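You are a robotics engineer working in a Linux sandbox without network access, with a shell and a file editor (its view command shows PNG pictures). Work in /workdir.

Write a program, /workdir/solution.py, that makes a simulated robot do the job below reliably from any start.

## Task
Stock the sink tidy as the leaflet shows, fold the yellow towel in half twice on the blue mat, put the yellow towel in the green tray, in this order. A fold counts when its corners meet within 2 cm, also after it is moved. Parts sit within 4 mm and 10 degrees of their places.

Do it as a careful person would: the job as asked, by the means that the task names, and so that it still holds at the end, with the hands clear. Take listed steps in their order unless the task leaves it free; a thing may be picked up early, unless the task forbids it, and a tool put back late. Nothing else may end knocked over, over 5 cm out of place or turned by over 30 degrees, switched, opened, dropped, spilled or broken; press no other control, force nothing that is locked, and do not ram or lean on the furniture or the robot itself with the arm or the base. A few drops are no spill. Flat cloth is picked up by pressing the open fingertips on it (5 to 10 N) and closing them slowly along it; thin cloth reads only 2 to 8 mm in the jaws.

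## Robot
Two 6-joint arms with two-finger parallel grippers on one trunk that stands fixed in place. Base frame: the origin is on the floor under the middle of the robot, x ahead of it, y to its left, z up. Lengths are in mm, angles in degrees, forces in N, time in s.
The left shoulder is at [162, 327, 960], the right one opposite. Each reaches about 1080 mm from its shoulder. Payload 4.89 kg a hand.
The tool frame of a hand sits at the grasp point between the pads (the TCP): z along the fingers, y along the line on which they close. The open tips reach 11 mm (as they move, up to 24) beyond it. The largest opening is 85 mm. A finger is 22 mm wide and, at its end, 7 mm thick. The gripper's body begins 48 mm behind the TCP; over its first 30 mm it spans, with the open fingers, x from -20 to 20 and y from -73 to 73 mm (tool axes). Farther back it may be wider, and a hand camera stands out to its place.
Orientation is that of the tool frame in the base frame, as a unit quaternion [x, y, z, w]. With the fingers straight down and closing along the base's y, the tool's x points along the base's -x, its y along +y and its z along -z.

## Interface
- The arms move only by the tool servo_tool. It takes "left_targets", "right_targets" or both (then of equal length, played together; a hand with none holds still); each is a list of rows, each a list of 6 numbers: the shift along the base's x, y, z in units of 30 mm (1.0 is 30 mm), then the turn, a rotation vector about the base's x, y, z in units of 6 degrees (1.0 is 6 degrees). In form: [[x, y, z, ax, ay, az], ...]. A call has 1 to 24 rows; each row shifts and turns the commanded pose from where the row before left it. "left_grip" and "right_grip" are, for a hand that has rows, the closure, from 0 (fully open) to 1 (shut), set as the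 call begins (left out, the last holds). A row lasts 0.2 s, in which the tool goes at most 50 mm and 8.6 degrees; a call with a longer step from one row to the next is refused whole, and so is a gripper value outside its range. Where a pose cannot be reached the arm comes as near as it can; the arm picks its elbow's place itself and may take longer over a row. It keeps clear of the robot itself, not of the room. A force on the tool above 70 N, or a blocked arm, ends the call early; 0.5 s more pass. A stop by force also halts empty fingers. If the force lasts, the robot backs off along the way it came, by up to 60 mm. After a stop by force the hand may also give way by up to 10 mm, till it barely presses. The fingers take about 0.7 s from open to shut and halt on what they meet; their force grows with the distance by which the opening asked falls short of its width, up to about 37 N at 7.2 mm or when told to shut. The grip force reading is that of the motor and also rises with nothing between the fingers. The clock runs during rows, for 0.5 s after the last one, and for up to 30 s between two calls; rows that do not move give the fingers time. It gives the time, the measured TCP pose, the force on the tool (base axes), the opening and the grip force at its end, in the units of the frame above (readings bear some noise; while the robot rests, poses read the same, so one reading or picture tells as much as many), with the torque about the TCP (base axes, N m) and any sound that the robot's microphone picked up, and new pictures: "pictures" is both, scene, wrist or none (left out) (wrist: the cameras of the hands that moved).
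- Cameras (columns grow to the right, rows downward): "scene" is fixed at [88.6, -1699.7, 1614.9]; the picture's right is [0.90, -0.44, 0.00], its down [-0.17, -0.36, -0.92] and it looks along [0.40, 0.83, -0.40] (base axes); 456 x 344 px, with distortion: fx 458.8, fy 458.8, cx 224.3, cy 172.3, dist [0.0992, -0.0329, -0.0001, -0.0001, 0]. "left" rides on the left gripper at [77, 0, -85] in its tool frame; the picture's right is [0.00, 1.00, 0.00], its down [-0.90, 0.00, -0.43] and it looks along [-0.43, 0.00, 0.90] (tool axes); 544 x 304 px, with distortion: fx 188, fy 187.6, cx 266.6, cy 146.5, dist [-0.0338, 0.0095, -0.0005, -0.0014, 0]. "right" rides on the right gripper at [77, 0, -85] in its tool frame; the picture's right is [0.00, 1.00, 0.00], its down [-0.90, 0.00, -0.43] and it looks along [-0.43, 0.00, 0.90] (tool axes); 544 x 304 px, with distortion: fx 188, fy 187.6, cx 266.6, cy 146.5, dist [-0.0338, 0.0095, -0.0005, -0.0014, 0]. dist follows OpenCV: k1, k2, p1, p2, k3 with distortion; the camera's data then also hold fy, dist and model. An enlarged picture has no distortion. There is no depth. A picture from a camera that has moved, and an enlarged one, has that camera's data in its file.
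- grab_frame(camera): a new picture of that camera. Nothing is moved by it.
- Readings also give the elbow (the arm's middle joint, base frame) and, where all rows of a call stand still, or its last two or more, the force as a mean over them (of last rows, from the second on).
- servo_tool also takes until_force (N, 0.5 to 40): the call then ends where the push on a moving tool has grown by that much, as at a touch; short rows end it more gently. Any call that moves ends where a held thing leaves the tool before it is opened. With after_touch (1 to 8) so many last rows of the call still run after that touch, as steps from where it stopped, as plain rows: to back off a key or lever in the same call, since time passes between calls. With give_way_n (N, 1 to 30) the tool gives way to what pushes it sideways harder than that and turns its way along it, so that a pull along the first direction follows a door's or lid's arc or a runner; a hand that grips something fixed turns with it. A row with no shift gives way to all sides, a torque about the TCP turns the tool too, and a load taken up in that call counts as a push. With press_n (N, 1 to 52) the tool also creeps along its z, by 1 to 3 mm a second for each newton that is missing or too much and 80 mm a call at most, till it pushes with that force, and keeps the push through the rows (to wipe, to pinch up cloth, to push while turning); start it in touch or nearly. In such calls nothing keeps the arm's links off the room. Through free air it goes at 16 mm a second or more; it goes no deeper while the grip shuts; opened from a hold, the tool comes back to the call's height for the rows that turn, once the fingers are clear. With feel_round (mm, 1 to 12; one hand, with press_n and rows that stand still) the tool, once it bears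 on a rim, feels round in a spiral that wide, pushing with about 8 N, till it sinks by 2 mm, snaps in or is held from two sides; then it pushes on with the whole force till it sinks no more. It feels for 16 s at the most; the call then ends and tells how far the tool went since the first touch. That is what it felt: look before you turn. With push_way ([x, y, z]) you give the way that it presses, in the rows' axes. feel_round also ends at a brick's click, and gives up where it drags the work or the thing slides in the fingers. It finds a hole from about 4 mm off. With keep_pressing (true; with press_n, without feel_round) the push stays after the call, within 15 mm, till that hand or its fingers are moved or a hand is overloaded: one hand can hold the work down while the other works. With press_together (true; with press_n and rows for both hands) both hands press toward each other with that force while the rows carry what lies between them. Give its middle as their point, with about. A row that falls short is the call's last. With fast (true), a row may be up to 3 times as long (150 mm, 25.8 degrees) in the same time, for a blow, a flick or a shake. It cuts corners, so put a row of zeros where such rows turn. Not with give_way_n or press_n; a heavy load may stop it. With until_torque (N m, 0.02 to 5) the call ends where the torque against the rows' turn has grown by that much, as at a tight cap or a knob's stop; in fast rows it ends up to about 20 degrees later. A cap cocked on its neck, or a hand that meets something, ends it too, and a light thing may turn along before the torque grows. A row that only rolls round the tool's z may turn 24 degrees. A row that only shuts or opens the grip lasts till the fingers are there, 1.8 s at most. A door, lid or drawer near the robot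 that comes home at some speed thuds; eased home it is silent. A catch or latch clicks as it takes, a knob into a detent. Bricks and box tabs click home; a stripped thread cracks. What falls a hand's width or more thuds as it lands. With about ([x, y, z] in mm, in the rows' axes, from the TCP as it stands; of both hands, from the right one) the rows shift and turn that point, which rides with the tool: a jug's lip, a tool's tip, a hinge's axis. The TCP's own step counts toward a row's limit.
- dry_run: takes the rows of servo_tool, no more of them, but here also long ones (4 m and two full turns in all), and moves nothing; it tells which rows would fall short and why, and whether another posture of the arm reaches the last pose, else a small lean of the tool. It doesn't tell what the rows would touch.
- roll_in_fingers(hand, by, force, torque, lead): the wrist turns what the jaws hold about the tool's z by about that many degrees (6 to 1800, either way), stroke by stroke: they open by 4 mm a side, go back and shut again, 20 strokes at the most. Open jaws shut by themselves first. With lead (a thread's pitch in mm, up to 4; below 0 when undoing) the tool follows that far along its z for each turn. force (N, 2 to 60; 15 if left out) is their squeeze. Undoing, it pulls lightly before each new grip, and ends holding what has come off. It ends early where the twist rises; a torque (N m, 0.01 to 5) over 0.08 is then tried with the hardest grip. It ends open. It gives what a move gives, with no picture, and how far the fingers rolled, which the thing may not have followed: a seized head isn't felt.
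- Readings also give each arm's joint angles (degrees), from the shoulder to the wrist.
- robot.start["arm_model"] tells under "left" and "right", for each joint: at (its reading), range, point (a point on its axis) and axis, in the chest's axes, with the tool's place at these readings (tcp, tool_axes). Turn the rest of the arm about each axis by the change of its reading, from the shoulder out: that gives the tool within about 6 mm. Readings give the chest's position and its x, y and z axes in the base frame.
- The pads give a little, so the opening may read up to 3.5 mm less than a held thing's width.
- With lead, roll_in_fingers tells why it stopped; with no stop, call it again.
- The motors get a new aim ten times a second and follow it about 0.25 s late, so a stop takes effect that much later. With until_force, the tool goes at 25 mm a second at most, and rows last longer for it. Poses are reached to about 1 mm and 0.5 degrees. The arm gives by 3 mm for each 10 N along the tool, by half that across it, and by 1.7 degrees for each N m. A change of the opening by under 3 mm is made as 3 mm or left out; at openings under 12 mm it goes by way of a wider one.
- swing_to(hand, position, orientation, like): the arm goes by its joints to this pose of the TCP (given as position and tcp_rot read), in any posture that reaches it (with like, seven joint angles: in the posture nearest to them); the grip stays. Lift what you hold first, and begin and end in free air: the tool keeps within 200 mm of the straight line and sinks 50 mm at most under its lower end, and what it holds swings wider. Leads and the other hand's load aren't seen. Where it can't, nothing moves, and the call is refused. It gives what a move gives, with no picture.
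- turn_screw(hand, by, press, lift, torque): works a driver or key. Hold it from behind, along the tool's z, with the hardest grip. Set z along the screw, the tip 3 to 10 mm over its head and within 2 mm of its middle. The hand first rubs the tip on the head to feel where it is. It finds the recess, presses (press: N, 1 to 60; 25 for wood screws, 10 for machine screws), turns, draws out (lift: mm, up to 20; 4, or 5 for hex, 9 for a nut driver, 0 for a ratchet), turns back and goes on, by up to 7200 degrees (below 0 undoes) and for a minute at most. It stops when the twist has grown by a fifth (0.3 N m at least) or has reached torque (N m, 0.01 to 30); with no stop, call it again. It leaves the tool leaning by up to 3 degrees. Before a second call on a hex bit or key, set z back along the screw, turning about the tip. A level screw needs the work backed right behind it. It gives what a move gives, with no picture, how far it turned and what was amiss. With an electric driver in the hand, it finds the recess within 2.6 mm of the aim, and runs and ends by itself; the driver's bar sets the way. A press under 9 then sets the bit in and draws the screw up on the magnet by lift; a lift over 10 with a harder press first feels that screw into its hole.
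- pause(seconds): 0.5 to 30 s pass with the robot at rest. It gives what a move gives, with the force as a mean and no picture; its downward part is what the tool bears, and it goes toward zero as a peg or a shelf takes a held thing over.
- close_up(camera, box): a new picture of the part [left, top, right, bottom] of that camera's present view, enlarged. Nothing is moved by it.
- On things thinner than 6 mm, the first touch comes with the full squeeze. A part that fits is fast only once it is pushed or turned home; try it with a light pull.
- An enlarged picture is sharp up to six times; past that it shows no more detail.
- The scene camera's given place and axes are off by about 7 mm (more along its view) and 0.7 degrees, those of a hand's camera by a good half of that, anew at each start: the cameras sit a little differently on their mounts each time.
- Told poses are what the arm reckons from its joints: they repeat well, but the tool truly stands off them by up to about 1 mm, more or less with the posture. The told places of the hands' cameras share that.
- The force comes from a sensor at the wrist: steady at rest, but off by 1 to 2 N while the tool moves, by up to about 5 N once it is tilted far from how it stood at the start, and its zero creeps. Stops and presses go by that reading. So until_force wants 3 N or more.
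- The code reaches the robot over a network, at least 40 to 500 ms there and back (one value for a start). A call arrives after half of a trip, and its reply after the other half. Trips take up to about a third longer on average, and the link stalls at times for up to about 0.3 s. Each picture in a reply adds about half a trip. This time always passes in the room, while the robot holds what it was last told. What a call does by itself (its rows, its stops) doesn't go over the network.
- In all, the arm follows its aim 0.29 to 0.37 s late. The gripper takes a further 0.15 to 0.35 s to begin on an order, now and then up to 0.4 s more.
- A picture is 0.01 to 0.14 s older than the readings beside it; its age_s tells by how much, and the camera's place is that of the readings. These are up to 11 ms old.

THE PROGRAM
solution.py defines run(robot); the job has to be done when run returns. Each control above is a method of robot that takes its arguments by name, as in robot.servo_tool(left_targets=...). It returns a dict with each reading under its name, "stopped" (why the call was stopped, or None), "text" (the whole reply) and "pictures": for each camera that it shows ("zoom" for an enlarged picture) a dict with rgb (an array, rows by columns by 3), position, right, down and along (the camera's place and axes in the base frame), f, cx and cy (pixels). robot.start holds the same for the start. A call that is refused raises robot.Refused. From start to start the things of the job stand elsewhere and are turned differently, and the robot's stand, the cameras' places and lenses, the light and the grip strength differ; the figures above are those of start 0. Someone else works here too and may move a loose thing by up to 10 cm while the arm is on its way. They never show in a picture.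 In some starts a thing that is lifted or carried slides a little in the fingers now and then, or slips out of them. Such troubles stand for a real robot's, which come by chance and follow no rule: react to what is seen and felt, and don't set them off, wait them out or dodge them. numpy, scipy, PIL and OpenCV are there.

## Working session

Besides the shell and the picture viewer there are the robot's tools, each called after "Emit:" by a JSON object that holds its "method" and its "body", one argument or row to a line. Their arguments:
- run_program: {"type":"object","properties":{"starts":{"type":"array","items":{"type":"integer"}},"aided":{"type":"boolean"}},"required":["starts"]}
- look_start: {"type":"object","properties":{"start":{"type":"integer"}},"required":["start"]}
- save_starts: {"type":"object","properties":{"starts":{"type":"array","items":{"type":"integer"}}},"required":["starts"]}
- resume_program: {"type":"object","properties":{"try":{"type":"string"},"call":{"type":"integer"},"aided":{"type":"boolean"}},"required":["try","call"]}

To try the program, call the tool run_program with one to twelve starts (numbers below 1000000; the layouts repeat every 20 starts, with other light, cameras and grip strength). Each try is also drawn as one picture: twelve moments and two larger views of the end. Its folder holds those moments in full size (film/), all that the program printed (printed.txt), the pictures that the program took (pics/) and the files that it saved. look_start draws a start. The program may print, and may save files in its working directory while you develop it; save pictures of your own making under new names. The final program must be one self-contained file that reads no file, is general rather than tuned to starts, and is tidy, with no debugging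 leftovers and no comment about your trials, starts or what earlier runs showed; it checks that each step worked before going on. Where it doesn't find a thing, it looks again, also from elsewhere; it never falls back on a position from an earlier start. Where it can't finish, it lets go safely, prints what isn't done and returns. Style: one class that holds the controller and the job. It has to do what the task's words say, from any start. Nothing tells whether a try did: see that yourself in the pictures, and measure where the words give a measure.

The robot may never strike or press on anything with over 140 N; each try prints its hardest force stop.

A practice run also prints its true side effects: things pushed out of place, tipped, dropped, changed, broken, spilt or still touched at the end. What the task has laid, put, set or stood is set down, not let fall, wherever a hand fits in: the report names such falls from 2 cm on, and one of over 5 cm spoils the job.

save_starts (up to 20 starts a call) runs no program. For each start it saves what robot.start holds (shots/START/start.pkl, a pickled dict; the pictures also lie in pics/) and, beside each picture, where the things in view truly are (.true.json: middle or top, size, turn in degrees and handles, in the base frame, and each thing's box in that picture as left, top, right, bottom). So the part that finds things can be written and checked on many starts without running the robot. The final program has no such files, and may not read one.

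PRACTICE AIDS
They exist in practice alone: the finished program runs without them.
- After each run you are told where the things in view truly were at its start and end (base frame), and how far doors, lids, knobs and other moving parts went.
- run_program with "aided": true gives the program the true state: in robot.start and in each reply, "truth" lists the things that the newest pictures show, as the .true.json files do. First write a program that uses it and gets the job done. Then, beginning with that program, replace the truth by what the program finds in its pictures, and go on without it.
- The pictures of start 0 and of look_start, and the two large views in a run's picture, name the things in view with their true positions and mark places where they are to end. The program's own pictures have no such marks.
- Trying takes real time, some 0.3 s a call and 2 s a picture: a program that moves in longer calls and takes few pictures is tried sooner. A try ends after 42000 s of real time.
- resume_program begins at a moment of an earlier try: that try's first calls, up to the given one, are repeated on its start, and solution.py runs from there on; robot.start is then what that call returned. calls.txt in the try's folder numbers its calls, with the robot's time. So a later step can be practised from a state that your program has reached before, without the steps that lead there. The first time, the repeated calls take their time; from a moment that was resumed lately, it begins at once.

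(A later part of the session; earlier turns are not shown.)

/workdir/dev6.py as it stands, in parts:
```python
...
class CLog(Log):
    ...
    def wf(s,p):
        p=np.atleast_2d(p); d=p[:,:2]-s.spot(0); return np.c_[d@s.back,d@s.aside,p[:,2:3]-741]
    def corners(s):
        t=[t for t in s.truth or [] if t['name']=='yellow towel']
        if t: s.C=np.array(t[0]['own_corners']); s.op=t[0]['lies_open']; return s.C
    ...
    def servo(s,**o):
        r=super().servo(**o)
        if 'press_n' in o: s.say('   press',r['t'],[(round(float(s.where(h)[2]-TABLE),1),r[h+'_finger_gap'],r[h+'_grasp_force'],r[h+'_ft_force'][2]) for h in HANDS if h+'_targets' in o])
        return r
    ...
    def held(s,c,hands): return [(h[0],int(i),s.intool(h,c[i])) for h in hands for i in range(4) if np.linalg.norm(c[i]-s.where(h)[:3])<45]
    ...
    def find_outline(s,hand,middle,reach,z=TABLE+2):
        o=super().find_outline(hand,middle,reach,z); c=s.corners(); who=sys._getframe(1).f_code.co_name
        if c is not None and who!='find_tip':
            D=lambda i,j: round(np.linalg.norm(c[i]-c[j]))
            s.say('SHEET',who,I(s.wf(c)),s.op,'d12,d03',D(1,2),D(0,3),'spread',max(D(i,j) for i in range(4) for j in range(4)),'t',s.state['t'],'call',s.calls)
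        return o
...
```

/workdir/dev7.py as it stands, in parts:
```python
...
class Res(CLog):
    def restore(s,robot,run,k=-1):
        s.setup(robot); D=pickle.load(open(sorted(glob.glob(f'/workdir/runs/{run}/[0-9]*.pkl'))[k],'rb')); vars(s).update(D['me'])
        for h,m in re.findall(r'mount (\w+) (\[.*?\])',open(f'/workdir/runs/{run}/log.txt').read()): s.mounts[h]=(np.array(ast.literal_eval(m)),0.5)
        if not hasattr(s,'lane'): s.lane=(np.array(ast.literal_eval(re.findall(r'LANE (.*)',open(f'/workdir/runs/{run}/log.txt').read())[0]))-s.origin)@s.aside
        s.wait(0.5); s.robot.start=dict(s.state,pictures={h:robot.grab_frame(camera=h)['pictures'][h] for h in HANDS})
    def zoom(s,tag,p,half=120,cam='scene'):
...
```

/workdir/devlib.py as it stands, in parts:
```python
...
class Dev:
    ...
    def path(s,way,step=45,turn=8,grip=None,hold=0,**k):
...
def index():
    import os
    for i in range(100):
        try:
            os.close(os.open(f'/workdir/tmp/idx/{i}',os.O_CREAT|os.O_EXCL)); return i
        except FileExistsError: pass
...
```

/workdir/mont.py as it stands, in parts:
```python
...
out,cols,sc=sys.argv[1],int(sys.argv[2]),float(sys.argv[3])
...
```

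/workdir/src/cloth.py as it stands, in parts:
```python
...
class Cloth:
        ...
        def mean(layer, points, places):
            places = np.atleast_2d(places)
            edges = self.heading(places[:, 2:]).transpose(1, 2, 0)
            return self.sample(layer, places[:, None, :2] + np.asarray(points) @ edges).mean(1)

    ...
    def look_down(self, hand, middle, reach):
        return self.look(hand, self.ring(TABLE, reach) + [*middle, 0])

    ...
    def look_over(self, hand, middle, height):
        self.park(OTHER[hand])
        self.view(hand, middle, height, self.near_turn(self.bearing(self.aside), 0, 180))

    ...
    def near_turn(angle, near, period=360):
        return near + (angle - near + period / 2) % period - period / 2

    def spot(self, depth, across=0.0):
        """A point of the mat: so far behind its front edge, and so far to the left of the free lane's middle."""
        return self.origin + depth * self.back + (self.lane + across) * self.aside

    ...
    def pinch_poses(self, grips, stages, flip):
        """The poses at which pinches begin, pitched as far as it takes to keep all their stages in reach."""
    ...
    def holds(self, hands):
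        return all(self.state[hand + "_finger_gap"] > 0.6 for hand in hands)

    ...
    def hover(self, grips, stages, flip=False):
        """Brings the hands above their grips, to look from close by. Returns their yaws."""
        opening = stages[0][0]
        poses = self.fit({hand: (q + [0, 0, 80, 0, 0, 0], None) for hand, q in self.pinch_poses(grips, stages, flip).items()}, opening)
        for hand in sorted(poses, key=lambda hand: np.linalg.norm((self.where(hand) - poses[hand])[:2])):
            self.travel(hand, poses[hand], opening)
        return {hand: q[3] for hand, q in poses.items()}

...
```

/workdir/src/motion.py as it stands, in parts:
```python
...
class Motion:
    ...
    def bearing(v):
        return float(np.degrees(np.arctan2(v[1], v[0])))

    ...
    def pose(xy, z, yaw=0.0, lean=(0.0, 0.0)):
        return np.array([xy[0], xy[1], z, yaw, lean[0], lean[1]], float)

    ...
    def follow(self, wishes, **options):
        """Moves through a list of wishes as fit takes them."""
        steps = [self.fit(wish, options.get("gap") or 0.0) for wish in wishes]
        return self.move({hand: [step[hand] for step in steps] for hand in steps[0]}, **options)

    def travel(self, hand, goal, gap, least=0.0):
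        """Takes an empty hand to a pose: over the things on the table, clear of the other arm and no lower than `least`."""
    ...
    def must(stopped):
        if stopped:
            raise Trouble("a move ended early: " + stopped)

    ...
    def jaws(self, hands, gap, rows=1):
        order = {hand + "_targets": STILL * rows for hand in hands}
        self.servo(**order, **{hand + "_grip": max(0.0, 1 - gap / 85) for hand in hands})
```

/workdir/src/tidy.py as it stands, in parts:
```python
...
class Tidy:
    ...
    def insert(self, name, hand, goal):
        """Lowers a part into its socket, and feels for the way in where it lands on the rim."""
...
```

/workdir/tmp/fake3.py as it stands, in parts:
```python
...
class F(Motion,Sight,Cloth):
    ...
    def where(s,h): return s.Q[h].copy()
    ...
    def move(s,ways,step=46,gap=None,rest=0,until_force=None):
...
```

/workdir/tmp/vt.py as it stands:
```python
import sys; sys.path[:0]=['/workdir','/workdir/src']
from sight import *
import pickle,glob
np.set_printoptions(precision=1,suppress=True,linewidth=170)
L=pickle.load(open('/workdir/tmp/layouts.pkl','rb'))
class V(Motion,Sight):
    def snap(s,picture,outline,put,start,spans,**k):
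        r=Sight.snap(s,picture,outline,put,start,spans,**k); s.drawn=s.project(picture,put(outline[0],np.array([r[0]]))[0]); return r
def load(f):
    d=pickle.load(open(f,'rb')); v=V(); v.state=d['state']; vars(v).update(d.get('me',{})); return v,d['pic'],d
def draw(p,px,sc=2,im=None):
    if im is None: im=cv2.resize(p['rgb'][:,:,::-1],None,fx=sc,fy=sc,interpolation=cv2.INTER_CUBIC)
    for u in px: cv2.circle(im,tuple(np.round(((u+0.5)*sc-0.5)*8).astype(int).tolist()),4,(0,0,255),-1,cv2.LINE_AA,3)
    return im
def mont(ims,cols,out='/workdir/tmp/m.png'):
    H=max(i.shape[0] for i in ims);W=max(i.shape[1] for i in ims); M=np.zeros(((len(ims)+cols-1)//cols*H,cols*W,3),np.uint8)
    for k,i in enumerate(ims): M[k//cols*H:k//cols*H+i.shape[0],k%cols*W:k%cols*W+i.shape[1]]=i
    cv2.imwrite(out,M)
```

```bash
cd /workdir; ls runs/037_start198 runs/037_start198/pics | head -50; cat runs/037_start198/printed.txt | tail -20; cat mont.py; cat tmp/wm.py
```

```text
runs/037_start198:
001_runr.pkl
002_runl.pkl
003_down.png
004_out.png
005_runr.pkl
calls.txt
film
film.png
log.txt
pics
printed.txt
solution.py

runs/037_start198/pics:
100_zoom.json
100_zoom.png
102_left.json
102_left.png
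103_right.json
103_right.png
104_zoom.json
104_zoom.png
118_zoom.json
118_zoom.png
120_scene.json
120_scene.png
121_zoom.json
121_zoom.png
124_zoom.json
124_zoom.png
128_zoom.json
128_zoom.png
{'side': 1, 'st': ((44, 5), (26, 7), (0, 13)), 'roll': 0, 'h': 13, 'wipe': 30}
inset 24 gaps [3.2, 3.2]
lift [[262, 96, 59], [248, -144, 4], [248, -150, 0], [248, 92, 57]] [('l', 0, [-34, 4, -14]), ('l', 3, [-20, 0, -10])]
down [[260, -120, 19], [258, -140, 1], [249, -147, 0], [248, -126, 16]] 166.7 16
held 8.2
out [[259, -168, 3], [258, -140, 0], [249, -146, 0], [247, -139, 7]] 172.0 19
END [[259, -168, 3], [258, -140, 0], [249, -146, 0], [247, -139, 7]] 0.28
#!/usr/bin/env python3
"""mont.py out cols scale files... : montage"""
import sys,cv2,numpy as np,os
out,cols,sc=sys.argv[1],int(sys.argv[2]),float(sys.argv[3])
ims=[]
for f in sys.argv[4:]:
    im=cv2.imread(f)
    im=cv2.resize(im,None,fx=sc,fy=sc,interpolation=cv2.INTER_CUBIC if sc>1 else cv2.INTER_AREA)
    lab=os.path.basename(f)[:-4]
    parts=f.split('/')
    if len(parts)>1 and parts[0]=='runs': lab=parts[1].replace('_start','s')+' '+lab
    cv2.putText(im,lab,(4,14),0,0.45,(0,0,0),3);cv2.putText(im,lab,(4,14),0,0.45,(0,255,255),1)
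    ims.append(im)
H=max(i.shape[0] for i in ims);W=max(i.shape[1] for i in ims)
rows=(len(ims)+cols-1)//cols
M=np.zeros((rows*H,cols*W,3),np.uint8)
for k,i in enumerate(ims):
    M[k//cols*H:k//cols*H+i.shape[0],k%cols*W:k%cols*W+i.shape[1]]=i
cv2.imwrite(out,M)
# work-frame ortho montage: wm.py run starts names cols half mm_per_px [depth across]
from vt import *
run,starts,names,cols,half,sc=sys.argv[1:7]; half=int(half); sc=float(sc); tiles=[]; N=int(2*half/sc)
dep,acr=map(float,sys.argv[7:9]) if len(sys.argv)>7 else (140,0)
S=starts.split(',') if starts!='all' else sorted(d.split('start')[-1] for d in glob.glob(f'/workdir/runs/{run}_start*'))
for s in S:
    for n in names.split(','):
        n,k=(n.split(':')+['0'])[:2]; g=sorted(glob.glob(f'/workdir/runs/{run}_start{s}/[0-9]*_{n}?.pkl'))
        for f in (g if k=='*' else g[int(k):][:1] if -len(g)<=int(k) else []):
            v,p,D=load(f); v.lane=D["me"].get("lane",None)
            T=[t for t in D['truth'] or [] if t['name']=='yellow towel']
            if not T: continue
            C=np.array(T[0]['own_corners'])
            c=v.origin+dep*v.back+(v.lane+acr)*v.aside if v.lane is not None and dep>-500 else np.array(T[0]['centre'][:2])
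            if dep<-1500: c=C[:,:2].mean(0)
            i,j=np.mgrid[:N,:N]; X=c+(half-i*sc)[...,None]*v.back+(half-j*sc)[...,None]*v.aside
            o=v.sample(p['rgb'],v.project(p,np.dstack([X,742+0*i])))[:,:,::-1].copy()
            for i,q in enumerate(C):
                if 730<q[2]<790:
                    u=(int((half-(q[:2]-c)@v.aside)/sc),int((half-(q[:2]-c)@v.back)/sc)); cv2.circle(o,u,2,(0,0,255),-1); cv2.putText(o,f'{i}'+(f'+{int(q[2]-741)}' if q[2]>746 else ''),(u[0]+4,u[1]+14),0,0.45,(255,0,255),1)
            t=f"{s} {f.split('/')[-1][:3]}"; cv2.putText(o,t,(2,12),0,0.45,(0,0,0),2); cv2.putText(o,t,(2,12),0,0.45,(255,255,255),1); tiles.append(o)
mont(tiles,int(cols))
```

```bash
cd /workdir; python3 mont.py tmp/m.png 2 1 runs/037_start198/003_down.png runs/037_start198/004_out.png; cd tmp; cp m.png m1.png; python3 wm.py 037 198 'run:*' 3 200 1.0 150 0
```

```text
(no output)
```

Emit:
{"method": "resume_program", "body": {
  "try": "035_start198",
  "call": 79,
  "aided": true
}}

```text
start 198: the program ran to its end; ended at 177 s after 24 calls; force stops 0; side effects: none; picture: runs/038_start198/film.png
truly, at the start (base frame, mm): white sink tidy middle [431.0, -6.0, 762.0], turned 3.0 degrees; small dish soap bottle middle [332.0, 116.0, 808.0], turned 3.0 degrees; wooden palm brush middle [336.0, 38.0, 775.0], turned -177.0 degrees; black sink stopper middle [340.0, -36.0, 760.0], turned -177.0 degrees; blue scouring block middle [343.0, -97.0, 765.0], turned 3.0 degrees; pink soap bar middle [346.0, -152.0, 764.0], turned 3.0 degrees; yellow towel middle [728.0, -13.0, 760.0], its own corners [[655.0, -66.0, 743.0], [645.0, 98.0, 742.0], [733.0, 63.0, 767.0], [812.0, -109.0, 741.0]], 25% lying open; blue mat top [715.0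, 10.0, 740.0], turned 0.0 degrees; linen tray top [1025.0, 1.0, 744.0], turned -13.0 degrees; sink tidy leaflet middle [453.0, 357.0, 873.0], turned -3.0 degrees; small brown tray middle [381.0, -9.0, 746.0], turned 3.0 degrees; pizza box leaflet middle [920.0, 368.0, 873.0], turned 0.0 degrees
truly, at the end (base frame, mm): white sink tidy middle [431.0, -6.0, 762.0], turned 3.0 degrees; small dish soap bottle middle [332.0, 116.0, 808.0], turned 3.0 degrees; wooden palm brush middle [336.0, 38.0, 775.0], turned -177.0 degrees; black sink stopper middle [340.0, -36.0, 760.0], turned -177.0 degrees; blue scouring block middle [343.0, -97.0, 765.0], turned 3.0 degrees; pink soap bar middle [346.0, -152.0, 764.0], turned 3.0 degrees; yellow towel middle [576.0, -80.0, 747.0], its own corners [[527.0, 21.0, 745.0], [517.0, 14.0, 769.0], [581.0, 5.0, 753.0], [522.0, 27.0, 748.0]], 26% lying open; blue mat top [715.0, 10.0, 740.0], turned 0.0 degrees; linen tray top [1025.0, 1.0, 744.0], turned -13.0 degrees; sink tidy leaflet middle [453.0, 357.0, 873.0], turned -3.0 degrees; small brown tray middle [381.0, -9.0, 746.0], turned 3.0 degrees; green tray middle [1025.0, 1.0, 754.0], turned -13.0 degrees
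{'side': -1, 'st': ((44, 5), (26, 7), (0, 13)), 'roll': 0, 'h': 13, 'wipe': 30}
inset 24 gaps [10.0, 3.6]
lift [[246, 132, 3], [245, -106, 60], [242, -148, 12], [252, 137, 9]] [('l', 1, [18, 3, -11])]
down [[248, 134, 2], [245, 112, 22], [243, 77, 11], [255, 140, 4]] 165.2 16
held 6.9
out [[250, 135, 4], [243, 145, 28], [235, 81, 12], [256, 140, 7]] 168.9 19
END [[250, 135, 4], [243, 145, 28], [235, 81, 12], [256, 140, 7]] 0.26
```

View /workdir/tmp/m1.png

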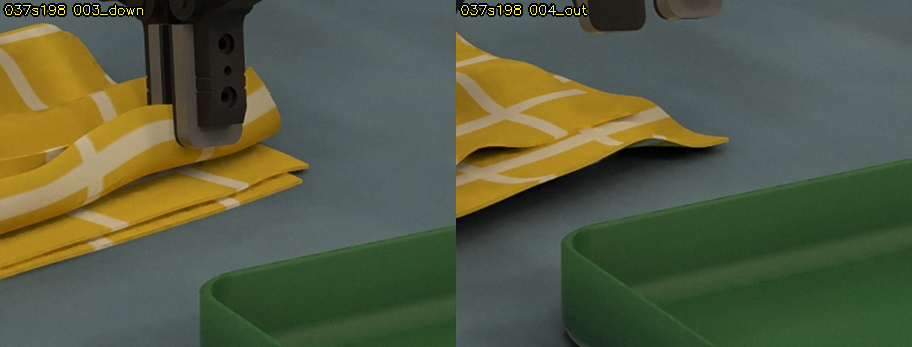

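View /workdir/tmp/m.png

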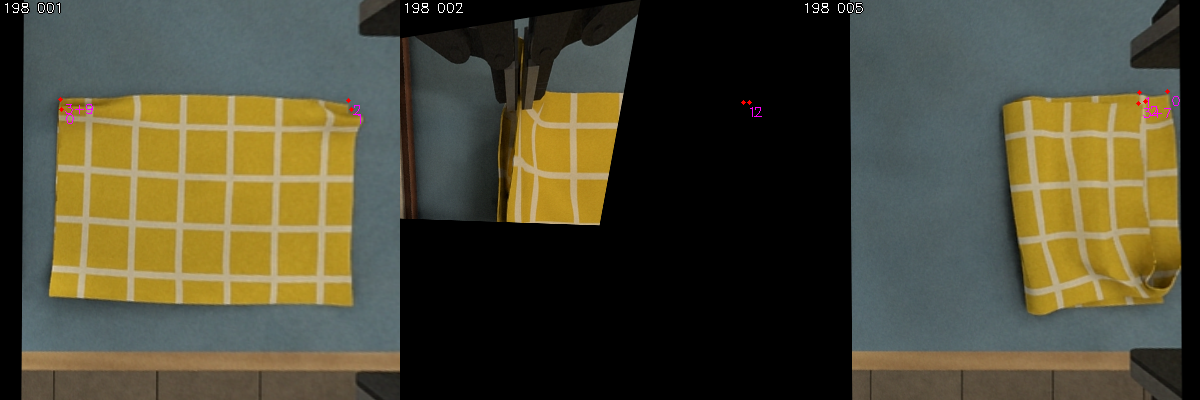

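```bash
cd /workdir; for r in 037 038; do grep -v '^  mv\|^ pic' runs/${r}_start198/log.txt | cut -c1-250; done; grep -A40 'SHEET take_edge' runs/036_start218/log.txt | grep 'press\|PINCH\|LIFT' | cut -c1-250; python3 mont.py tmp/m1.png 2 1 runs/038_start198/003_down.png runs/038_start198/004_out.png; cd tmp; python3 wm.py 038 198 'run:*' 3 200 1.0 150 0; cat ../devlib.py | grep -A12 'def index'; ls idx; nproc
```

```text
   press 154.1 [(0.2, 44.0, 0.8, 6.9), (3.5, 44.8, 1.4, 8.2)]
   press 156.3 [(1.8, 26.8, 1.5, 6.0), (5.3, 24.8, 0.5, 7.3)]
   press 159.0 [(2.0, 3.6, 6.6, 5.3), (5.0, 3.6, 33.9, 5.2)]
PINCH (44, 5) {'l': ([226, 116, 3], [89, 13, 0], 3.2), 'r': ([86, 115, 6], [91, 13, 20], 3.2)} t 160.4 call 11
ZOOM down [[260, -120, 19], [258, -140, 1], [249, -147, 0], [248, -126, 16]] 0.24 t 166.7 call 16
  jaws 28 [(28.0, 0.1), (28.4, 0.1)]
ZOOM out [[259, -168, 3], [258, -140, 0], [249, -146, 0], [247, -139, 7]] 0.28 t 172.0 call 19
SHEET run [[259, -168, 3], [258, -140, 0], [249, -146, 0], [247, -139, 7]] 0.28 d12,d03 11 32 spread 32 t 180.2 call 22
   press 154.3 [(-0.2, 44.4, 0.5, 5.7), (-1.0, 44.8, 1.2, 7.2)]
   press 155.8 [(1.8, 26.8, 1.7, 5.4), (1.1, 26.4, 1.4, 7.1)]
   press 158.6 [(2.5, 10.0, 32.3, 6.4), (7.7, 4.4, 33.5, 13.0)]
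PINCH (44, 5) {'l': ([227, -127, 2], [-90, -13, 0], 10.0), 'r': ([79, -128, 9], [90, -13, 0], 3.6)} t 160.0 call 11
ZOOM down [[248, 134, 2], [245, 112, 22], [243, 77, 11], [255, 140, 4]] 0.26 t 165.2 call 16
  jaws 28 [(27.6, 0.1), (28.0, 0.0)]
ZOOM out [[250, 135, 4], [243, 145, 28], [235, 81, 12], [256, 140, 7]] 0.26 t 168.9 call 19
SHEET run [[250, 135, 4], [243, 145, 28], [235, 81, 12], [256, 140, 7]] 0.26 d12,d03 67 8 spread 67 t 176.6 call 22
   press 263.7 [(-0.3, 36.0, 0.0, 8.9), (-0.5, 36.0, 0.6, 7.0)]
   press 266.2 [(0.9, 19.2, 2.3, 7.8), (0.9, 18.7, 0.7, 5.0)]
   press 268.1 [(1.0, 2.4, 29.9, 3.8), (0.8, 2.9, 11.6, 5.7)]
PINCH (36, 2.5) {'l': ([223, 136, 2], [1, 0, -8], 2.4), 'r': ([229, -132, 0], [2, 1, -8], 2.9)} t 269.6 call 138
LIFT ([[223, 149, 60], [230, -144, 60], [-29, -153, -117], [-16, 102, -107]], [('l', 0, [11, 0, -1]), ('r', 1, [-10, 0, -1])]) call 141
   press 328.0 [(-2.1, 57.1, 1.4, 7.5), (-2.2, 56.9, 1.2, 6.9)]
   press 329.9 [(1.4, 30.7, 0.0, 1.0), (1.1, 31.7, 0.0, 0.2)]
   press 332.4 [(1.3, 4.3, 9.0, 7.8), (1.8, 2.9, 29.3, 4.8)]
PINCH (56, 5) {'l': ([226, -133, 1], [-42, -7, -8], 4.1), 'r': ([76, -142, 1], [48, -7, 7], 2.9)} t 333.9 call 172
LIFT ([[247, 111, 2], [220, -144, 68], [228, -135, 58], [250, 119, 2]], [('l', 1, [-14, 1, -10]), ('l', 2, [-2, 1, 0])]) call 175
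def index():
    import os
    for i in range(100):
        try:
            os.close(os.open(f'/workdir/tmp/idx/{i}',os.O_CREAT|os.O_EXCL)); return i
        except FileExistsError: pass
def unit(a): return np.array([np.cos(np.radians(a)),np.sin(np.radians(a)),0])
Z=[[0]*6]

def ortho(p,c,half,z=741,s=1.0):
    "top view, rows = -x (far is up), columns = -y"
    n=int(2*half/s); i,j=np.mgrid[:n,:n]
    X=np.c_[c[0]+half-i.ravel()*s,c[1]+half-j.ravel()*s,np.full(n*n,z)]
0
1
2
```

View /workdir/tmp/m.png

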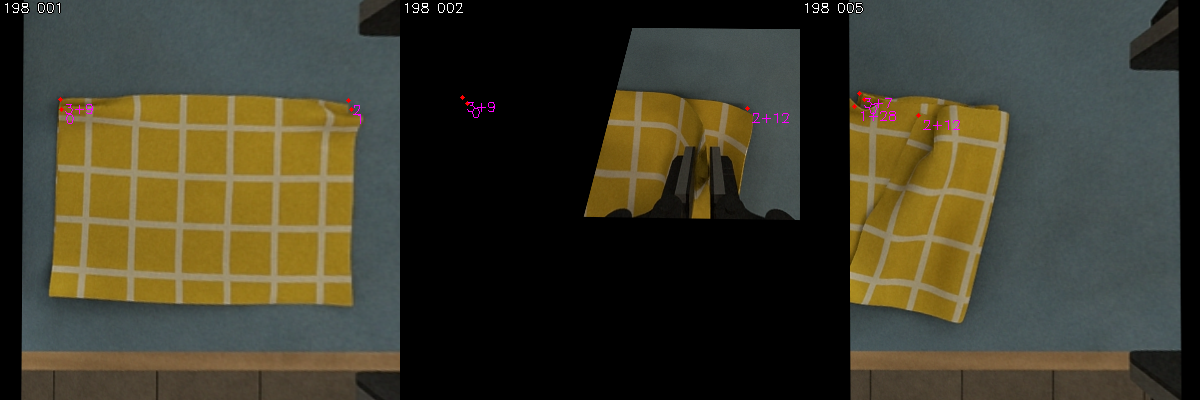

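```bash
cd /workdir
cat > solution.py <<'E'
import sys; sys.path.insert(0,'/workdir')
from dev7 import *
class Job(Res,Motion,Sight,Tidy,Cloth):
    def pinch(self, grips, stages, lead=0):
        poses = self.pinch_poses(grips, stages, False)
        opening, roll = stages[0]
        for hand in sorted(poses, key=lambda hand: np.linalg.norm((self.where(hand) - poses[hand])[:2])):
            self.travel(hand, poses[hand] + [0, 0, 50, 0, 0, 0], opening, TABLE + 80)
        free = {hand: self.state[hand + "_ft_force"][2] for hand in grips}; tq={h:np.array(self.state[h+'_wrist_torque']) for h in grips}
        T=lambda:[round(float((self.state[h+'_wrist_torque']-tq[h])[:2]@[grips[h][1][1],-grips[h][1][0]])*1000/max(1,self.state[h+'_ft_force'][2]-free[h])) for h in grips]
        self.must(self.move({hand: [q + [0, 0, 16, 0, 0, 0], q + [0, 0, 8, 0, 0, 0], q] for hand, q in poses.items()}, step=18))
        for _ in range(3):
            self.servo(press_n=6, **{hand + "_targets": STILL * 3 for hand in grips})
            if all(self.state[hand + "_ft_force"][2] - free[hand] > 3.3 for hand in grips):
                break
        cop=[T()]
        for gap, lean in stages[1:]:
            shift = (opening - gap) / 2 * (gap > 0) + lead*(gap==stages[-2][0])
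            count = max(2, int(max(shift, (opening-gap)/2) / 2.5))
            shift -= TIP * np.radians(lean - roll)
            order = {}
            for hand, (_, (x, y), _) in grips.items():
                row = np.r_[np.array([x, y, 0]) * shift / 30, np.array([y, -x, 0]) * (lean - roll) / 6] / count
                order.update({hand + "_targets": [row.tolist()] * count, hand + "_grip": 1 - gap / 85})
            self.servo(press_n=6, **order); cop.append(T())
            if gap==stages[-2][0]: self.zoom('arch',self.where('left')[:3],50,'left')
            opening, roll = gap, lean
        print('cop',cop)
        self.move({hand: [self.where(hand) + [0, 0, 4, 0, 0, 0]] for hand in grips}, gap=0, rest=2)
        return self.holds(grips)
S44=((44,5),(26,7),(0,13)); S56=((56,4),(38,6),(20,9),(0,13))
V=[dict(side=1,st=S44,lead=11,at=14),dict(side=-1,st=S56,lead=8,at=45),dict(side=1,st=S56,lead=8,at=45),dict(side=-1,st=S56,lead=8,at=14)]
def run(robot):
    s=Job(); s.restore(robot,'035_start198',22); v=dict(roll=0,h=13,wipe=30,open=28,short=0); v.update(V[index()%len(V)]); print(v)
    way=v['side']*s.aside; c=s.corners() if s.truth else None
    rim=s.find_outline('right',s.spot(160),240); c=s.corners(); lo,hi,tlo,thi=(3,0,2,1) if v['side']>0 else (2,1,3,0)
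    N={'left':c[lo,:2]@s.back-v['at']-6,'right':s.spot(52+26)@s.back}; out={h:(rim[np.abs(rim@s.back-N[h])<14]@way).max() for h in HANDS}
    P={h:way*(out[h]+6)+s.back*N[h] for h in HANDS}
    g=lambda y:{h:(P[h],-way,s.near_turn(s.bearing(way)+90,y[h],180)) for h in HANDS}
    y=s.hover(g({'left':0,'right':0}),v['st'],flip=True); s.pinch(g(y),v['st'],v['lead']); t0=s.state['t']
    now={h:s.where(h) for h in HANDS}; out=np.mean(list(out.values())); inset=out-np.mean([q[:2]@way for q in now.values()]); far=(c[tlo,:2]+c[thi,:2])@way/2; R=(out-far)/2-inset
    print('inset',round(inset),'gaps',[s.state[h+'_finger_gap'] for h in HANDS])
    def at(a,z,roll): return {h:(s.pose(q[:2]-way*(R+a),TABLE+z,q[3],way*roll+s.back*(q[4:]@s.back)),None) for h,q in now.items()}
    E=R-v['short']
    s.follow([at(-.8*R,.42*R,0)],step=20); s.look_down('left',P['left'],90); c=s.corners(); print('lift',I(s.wf(c)),s.held(c,['left']))
    s.follow([at(-.35*R,.75*R,0),at(.15*R,.8*R,v['roll']/3),at(.7*R,.5*R,v['roll']*.8),at(E-8,v['h']+14,v['roll']),at(E,v['h'],v['roll'])],step=24,rest=1)
    s.jaws(HANDS,v['open'],rows=1); print('held',round(s.state['t']-t0,1))
    s.follow([at(E+v['wipe'],v['h'],v['roll']),at(E+v['wipe']+10,50,v['roll']/2)],step=14)
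    s.zoom('out',np.r_[s.where('left')[:2],750],70)
    s.look_over('right',s.spot(150),200); s.find_outline('right',s.spot(150),170); c=s.corners(); print('END',I(s.wf(c)),s.op)
E
rm tmp/idx/*
```

```text
(no output)
```

Emit:
{"method": "resume_program", "body": {
  "try": "035_start198",
  "call": 79,
  "aided": true
}}

```text
start 198: the program ran to its end; ended at 178 s after 24 calls; force stops 0; side effects: none; picture: runs/039_start198/film.png
truly, at the start (base frame, mm): white sink tidy middle [431.0, -6.0, 762.0], turned 3.0 degrees; small dish soap bottle middle [332.0, 116.0, 808.0], turned 3.0 degrees; wooden palm brush middle [336.0, 38.0, 775.0], turned -177.0 degrees; black sink stopper middle [340.0, -36.0, 760.0], turned -177.0 degrees; blue scouring block middle [343.0, -97.0, 765.0], turned 3.0 degrees; pink soap bar middle [346.0, -152.0, 764.0], turned 3.0 degrees; yellow towel middle [728.0, -13.0, 760.0], its own corners [[655.0, -66.0, 743.0], [645.0, 98.0, 742.0], [733.0, 63.0, 767.0], [812.0, -109.0, 741.0]], 25% lying open; blue mat top [715.0, 10.0, 740.0], turned 0.0 degrees; linen tray top [1025.0, 1.0, 744.0], turned -13.0 degrees; sink tidy leaflet middle [453.0, 357.0, 873.0], turned -3.0 degrees; small brown tray middle [381.0, -9.0, 746.0], turned 3.0 degrees; pizza box leaflet middle [920.0, 368.0, 873.0], turned 0.0 degrees
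truly, at the end (base frame, mm): white sink tidy middle [431.0, -6.0, 762.0], turned 3.0 degrees; small dish soap bottle middle [332.0, 116.0, 808.0], turned 3.0 degrees; wooden palm brush middle [336.0, 38.0, 775.0], turned -177.0 degrees; black sink stopper middle [340.0, -36.0, 760.0], turned -177.0 degrees; blue scouring block middle [343.0, -97.0, 765.0], turned 3.0 degrees; pink soap bar middle [346.0, -152.0, 764.0], turned 3.0 degrees; yellow towel middle [740.0, -74.0, 744.0], its own corners [[806.0, 22.0, 750.0], [831.0, 15.0, 744.0], [825.0, 18.0, 741.0], [783.0, 21.0, 747.0]], 29% lying open; blue mat top [715.0, 10.0, 740.0], turned 0.0 degrees; linen tray top [1025.0, 1.0, 744.0], turned -13.0 degrees; sink tidy leaflet middle [453.0, 357.0, 873.0], turned -3.0 degrees; small brown tray middle [381.0, -9.0, 746.0], turned 3.0 degrees; green tray middle [1025.0, 1.0, 754.0], turned -13.0 degrees
{'roll': 0, 'h': 13, 'wipe': 30, 'open': 28, 'short': 0, 'side': 1, 'st': ((44, 5), (26, 7), (0, 13)), 'lead': 11, 'at': 14}
arch [[260, 122, 8], [240, -159, 2], [250, -155, 0], [252, 121, 2]] 156.5 10
cop [[-33, -25], [-31, -15], [-4, 15]]
inset 36 gaps [2.4, 2.4]
lift [[252, 83, 67], [240, -166, 3], [249, -163, 0], [249, 85, 53]] [('l', 0, [-22, -2, -21]), ('l', 3, [-19, 0, -7])]
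held 6.3
out [[253, -144, 9], [246, -169, 3], [249, -163, 0], [252, -121, 6]] 169.1 19
END [[253, -144, 9], [246, -169, 3], [249, -163, 0], [252, -121, 6]] 0.29
```

Emit:
{"method": "resume_program", "body": {
  "try": "035_start198",
  "call": 79,
  "aided": true
}}

```text
start 198: the program ran to its end; ended at 180 s after 25 calls; force stops 0; side effects: none; picture: runs/040_start198/film.png
truly, at the start (base frame, mm): white sink tidy middle [431.0, -6.0, 762.0], turned 3.0 degrees; small dish soap bottle middle [332.0, 116.0, 808.0], turned 3.0 degrees; wooden palm brush middle [336.0, 38.0, 775.0], turned -177.0 degrees; black sink stopper middle [340.0, -36.0, 760.0], turned -177.0 degrees; blue scouring block middle [343.0, -97.0, 765.0], turned 3.0 degrees; pink soap bar middle [346.0, -152.0, 764.0], turned 3.0 degrees; yellow towel middle [728.0, -13.0, 760.0], its own corners [[655.0, -66.0, 743.0], [645.0, 98.0, 742.0], [733.0, 63.0, 767.0], [812.0, -109.0, 741.0]], 25% lying open; blue mat top [715.0, 10.0, 740.0], turned 0.0 degrees; linen tray top [1025.0, 1.0, 744.0], turned -13.0 degrees; sink tidy leaflet middle [453.0, 357.0, 873.0], turned -3.0 degrees; small brown tray middle [381.0, -9.0, 746.0], turned 3.0 degrees; pizza box leaflet middle [920.0, 368.0, 873.0], turned 0.0 degrees
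truly, at the end (base frame, mm): white sink tidy middle [431.0, -6.0, 762.0], turned 3.0 degrees; small dish soap bottle middle [332.0, 116.0, 808.0], turned 3.0 degrees; wooden palm brush middle [336.0, 38.0, 775.0], turned -177.0 degrees; black sink stopper middle [340.0, -36.0, 760.0], turned -177.0 degrees; blue scouring block middle [343.0, -97.0, 765.0], turned 3.0 degrees; pink soap bar middle [346.0, -152.0, 764.0], turned 3.0 degrees; yellow towel middle [601.0, -74.0, 744.0], its own corners [[518.0, 14.0, 746.0], [561.0, 24.0, 763.0], [571.0, 17.0, 758.0], [519.0, 23.0, 751.0]], 29% lying open; blue mat top [715.0, 10.0, 740.0], turned 0.0 degrees; linen tray top [1025.0, 1.0, 744.0], turned -13.0 degrees; sink tidy leaflet middle [453.0, 357.0, 873.0], turned -3.0 degrees; small brown tray middle [381.0, -9.0, 746.0], turned 3.0 degrees; green tray middle [1025.0, 1.0, 754.0], turned -13.0 degrees
{'roll': 0, 'h': 13, 'wipe': 30, 'open': 28, 'short': 0, 'side': -1, 'st': ((56, 4), (38, 6), (20, 9), (0, 13)), 'lead': 8, 'at': 45}
arch [[241, 144, 3], [234, -126, 5], [249, -126, 0], [251, 145, 8]] 157.9 11
cop [[-37, -40], [-31, -27], [-30, -22], [18, 7]]
inset 48 gaps [2.8, 4.8]
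lift [[241, 144, 3], [247, -103, 52], [244, -103, 41], [251, 145, 9]] []
held 7.2
out [[243, 144, 5], [254, 101, 22], [247, 91, 17], [252, 143, 10]] 171.7 20
END [[243, 144, 5], [254, 101, 22], [247, 91, 17], [252, 143, 10]] 0.29
```

Emit:
{"method": "resume_program", "body": {
  "try": "035_start198",
  "call": 79,
  "aided": true
}}

```text
start 198: the program ran to its end; ended at 179 s after 25 calls; force stops 0; side effects: none; picture: runs/041_start198/film.png
truly, at the start (base frame, mm): white sink tidy middle [431.0, -6.0, 762.0], turned 3.0 degrees; small dish soap bottle middle [332.0, 116.0, 808.0], turned 3.0 degrees; wooden palm brush middle [336.0, 38.0, 775.0], turned -177.0 degrees; black sink stopper middle [340.0, -36.0, 760.0], turned -177.0 degrees; blue scouring block middle [343.0, -97.0, 765.0], turned 3.0 degrees; pink soap bar middle [346.0, -152.0, 764.0], turned 3.0 degrees; yellow towel middle [728.0, -13.0, 760.0], its own corners [[655.0, -66.0, 743.0], [645.0, 98.0, 742.0], [733.0, 63.0, 767.0], [812.0, -109.0, 741.0]], 25% lying open; blue mat top [715.0, 10.0, 740.0], turned 0.0 degrees; linen tray top [1025.0, 1.0, 744.0], turned -13.0 degrees; sink tidy leaflet middle [453.0, 357.0, 873.0], turned -3.0 degrees; small brown tray middle [381.0, -9.0, 746.0], turned 3.0 degrees; pizza box leaflet middle [920.0, 368.0, 873.0], turned 0.0 degrees
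truly, at the end (base frame, mm): white sink tidy middle [431.0, -6.0, 762.0], turned 3.0 degrees; small dish soap bottle middle [332.0, 116.0, 808.0], turned 3.0 degrees; wooden palm brush middle [336.0, 38.0, 775.0], turned -177.0 degrees; black sink stopper middle [340.0, -36.0, 760.0], turned -177.0 degrees; blue scouring block middle [343.0, -97.0, 765.0], turned 3.0 degrees; pink soap bar middle [346.0, -152.0, 764.0], turned 3.0 degrees; yellow towel middle [735.0, -87.0, 746.0], its own corners [[803.0, 16.0, 766.0], [811.0, 11.0, 743.0], [807.0, 20.0, 741.0], [612.0, -99.0, 753.0]], 30% lying open; blue mat top [715.0, 10.0, 740.0], turned 0.0 degrees; linen tray top [1025.0, 1.0, 744.0], turned -13.0 degrees; sink tidy leaflet middle [453.0, 357.0, 873.0], turned -3.0 degrees; small brown tray middle [381.0, -9.0, 746.0], turned 3.0 degrees; green tray middle [1025.0, 1.0, 754.0], turned -13.0 degrees
{'roll': 0, 'h': 13, 'wipe': 30, 'open': 28, 'short': 0, 'side': 1, 'st': ((56, 4), (38, 6), (20, 9), (0, 13)), 'lead': 8, 'at': 45}
arch [[240, 107, 2], [240, -153, 2], [250, -150, 0], [251, 110, 4]] 157.3 11
cop [[-30, -39], [-30, -34], [3, -12], [27, -9]]
inset 47 gaps [1.2, 2.4]
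lift [[232, 103, 2], [241, -151, 3], [250, -148, 0], [222, 137, 13]] []
held 6.8
out [[250, -140, 25], [242, -149, 2], [251, -145, 0], [129, 49, 12]] 170.6 20
END [[247, -141, 25], [242, -149, 2], [251, -145, 0], [131, 50, 12]] 0.3
```

```bash
cd /workdir; ls -lt --time-style=full-iso runs/0{39,40,41}_start198/log.txt
```

```text
-rw-r--r-- 1 agent agent 2207 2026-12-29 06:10:49.455335905 +0000 runs/041_start198/log.txt
-rw-r--r-- 1 agent agent 2210 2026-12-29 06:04:07.931353937 +0000 runs/040_start198/log.txt
-rw-r--r-- 1 agent agent 2127 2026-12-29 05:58:28.059369200 +0000 runs/039_start198/log.txt
```

```bash
cd /workdir; cp solution.py tmp/exp_classic1.py; cat > solution.py <<'E'
import sys; sys.path.insert(0,'/workdir')
from dev7 import *
class Job(Res,Motion,Sight,Tidy,Cloth): pass
def run(robot):
    s=Job(); s.restore(robot,'035_start198',22)
    way=s.aside; rim=s.find_outline('right',s.spot(160),240); c=s.corners()
    N={'left':c[3,:2]@s.back-45,'right':s.spot(52+26)@s.back}; out={h:(rim[np.abs(rim@s.back-N[h])<14]@way).max() for h in HANDS}
    P={h:way*(out[h]+6)+s.back*N[h] for h in HANDS}; st=((56,0),(0,10))
    g=lambda y:{h:(P[h],-way,s.near_turn(s.bearing(way)+90,y[h],180)) for h in HANDS}
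    grips=g(s.hover(g({'left':0,'right':0}),st,flip=True)); poses=s.pinch_poses(grips,st,False); print({h:I(q) for h,q in poses.items()})
    for h in HANDS: s.travel(h,poses[h]+[0,0,50,0,0,0],56,TABLE+80)
    s.move({h:[q+[0,0,10,0,0,0]] for h,q in poses.items()},step=18,rest=3)
    rd=lambda h:np.r_[s.state[h+'_ft_force'],s.state[h+'_wrist_torque']]; free={h:rd(h) for h in HANDS}; u=-way; print({h:free[h].tolist() for h in HANDS})
    def show(tag):
        o=[]
        for h in HANDS:
            d=rd(h)-free[h]; q=s.where(h); o.append((round(q[2]-TABLE,2),round(q[4:]@u,2),R1([d[:2]@u,d[2]]),round(1000*d[3:5]@[u[1],-u[0]]),round((1000*d[3:5]@[u[1],-u[0]]-23*d[:2]@u)/max(d[2],1))))
        print(tag,s.state['t'],[[x if isinstance(x,list) else float(x) for x in y] for y in o])
    s.move({h:[q+[0,0,2,0,0,0]] for h,q in poses.items()},step=18)
    for k in range(2): s.servo(press_n=6,**{h+'_targets':STILL*3 for h in HANDS}); show('press')
    for d in (1,1,1,1,1,-1,-1,-1,-1):
        row=np.r_[np.r_[u,0]*(-TIP*np.radians(d))/30,np.array([u[1],-u[0],0])*d/6].tolist()
        s.servo(press_n=6,**{h+'_targets':[row]+STILL*2 for h in HANDS}); show(d)
    s.zoom('press',s.where('left')[:3],50)
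E
cd tmp; python3 - <<'E'
import cv2,glob
fs=[f for r in ('039','040','041') for f in sorted(glob.glob(f'/workdir/runs/{r}_start198/*_arch.png')+glob.glob(f'/workdir/runs/{r}_start198/*_out.png'))]
import subprocess; subprocess.run(['python3','../mont.py','m1.png','4','0.75']+fs)
E
```

```text
(no output)
```

Emit:
{"method": "resume_program", "body": {
  "try": "035_start198",
  "call": 79,
  "aided": true
}}

```text
start 198: the program ran to its end; ended at 170 s after 23 calls; force stops 0; side effects: kit towel is still touched; picture: runs/042_start198/film.png
truly, at the start (base frame, mm): white sink tidy middle [431.0, -6.0, 762.0], turned 3.0 degrees; small dish soap bottle middle [332.0, 116.0, 808.0], turned 3.0 degrees; wooden palm brush middle [336.0, 38.0, 775.0], turned -177.0 degrees; black sink stopper middle [340.0, -36.0, 760.0], turned -177.0 degrees; blue scouring block middle [343.0, -97.0, 765.0], turned 3.0 degrees; pink soap bar middle [346.0, -152.0, 764.0], turned 3.0 degrees; yellow towel middle [728.0, -13.0, 760.0], its own corners [[655.0, -66.0, 743.0], [645.0, 98.0, 742.0], [733.0, 63.0, 767.0], [812.0, -109.0, 741.0]], 25% lying open; blue mat top [715.0, 10.0, 740.0], turned 0.0 degrees; linen tray top [1025.0, 1.0, 744.0], turned -13.0 degrees; sink tidy leaflet middle [453.0, 357.0, 873.0], turned -3.0 degrees; small brown tray middle [381.0, -9.0, 746.0], turned 3.0 degrees; pizza box leaflet middle [920.0, 368.0, 873.0], turned 0.0 degrees
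truly, at the end (base frame, mm): white sink tidy middle [431.0, -6.0, 762.0], turned 3.0 degrees; small dish soap bottle middle [332.0, 116.0, 808.0], turned 3.0 degrees; wooden palm brush middle [336.0, 38.0, 775.0], turned -177.0 degrees; black sink stopper middle [340.0, -36.0, 760.0], turned -177.0 degrees; blue scouring block middle [343.0, -97.0, 765.0], turned 3.0 degrees; pink soap bar middle [346.0, -152.0, 764.0], turned 3.0 degrees; yellow towel middle [666.0, -74.0, 742.0], its own corners [[523.0, 11.0, 745.0], [814.0, 9.0, 743.0], [811.0, 19.0, 741.0], [523.0, 21.0, 750.0]], 50% lying open; blue mat top [715.0, 10.0, 740.0], turned 0.0 degrees; linen tray top [1025.0, 1.0, 744.0], turned -13.0 degrees; small brown tray middle [381.0, -9.0, 746.0], turned 3.0 degrees; sink tidy leaflet middle [453.0, 357.0, 873.0], turned -3.0 degrees
{'left': [540, -24, 741, -90, 0, 0], 'right': [532, -151, 741, 90, 0, 0]}
{'left': [0.2, -0.4, 0.0, 0.08, 0.05, 0.02], 'right': [0.2, -0.1, 0.3, 0.02, 0.01, 0.0]}
press 155.3 [[-2.4, 0.16, [-0.5, 4.5], 190.0, 45.0], [-2.1, 0.49, [0.0, 2.0], 70.0, 35.0]]
press 156.7 [[-2.5, 0.16, [-0.3, 5.1], 180.0, 37.0], [-3.1, 0.57, [-0.5, 4.8], 160.0, 36.0]]
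1 158.1 [[-3.09, 1.3, [-0.9, 4.2], 190.0, 50.0], [-3.69, 1.54, [-0.4, 4.8], 150.0, 33.0]]
1 159.5 [[-3.09, 1.94, [-0.6, 6.3], 10.0, 4.0], [-3.58, 2.19, [0.4, 5.9], -160.0, -29.0]]
1 160.9 [[-2.88, 2.51, [-0.3, 6.8], -220.0, -31.0], [-3.17, 2.92, [-0.2, 6.4], -210.0, -32.0]]
1 162.3 [[-2.45, 3.65, [-0.9, 6.6], -160.0, -21.0], [-2.54, 3.97, [-0.7, 7.1], -240.0, -32.0]]
1 163.7 [[-1.82, 4.78, [-1.3, 7.1], -160.0, -18.0], [-2.0, 5.11, [-1.1, 6.3], -200.0, -28.0]]
-1 165.1 [[-2.14, 4.05, [-1.2, 5.3], -20.0, 1.0], [-2.54, 4.13, [-0.4, 4.8], -140.0, -27.0]]
-1 166.4 [[-2.77, 2.67, [-0.6, 5.1], -70.0, -11.0], [-3.07, 2.92, [-0.4, 4.9], -100.0, -19.0]]
-1 167.8 [[-3.19, 1.94, [-0.9, 5.6], 30.0, 9.0], [-3.28, 2.35, [-0.3, 4.7], -40.0, -7.0]]
-1 169.2 [[-3.29, 1.38, [-0.3, 6.1], 300.0, 50.0], [-3.89, 1.46, [-0.4, 5.3], 200.0, 39.0]]
press [[240, 139, 4], [240, -152, 2], [250, -149, 0], [250, 139, 9]] 169.2 21
```

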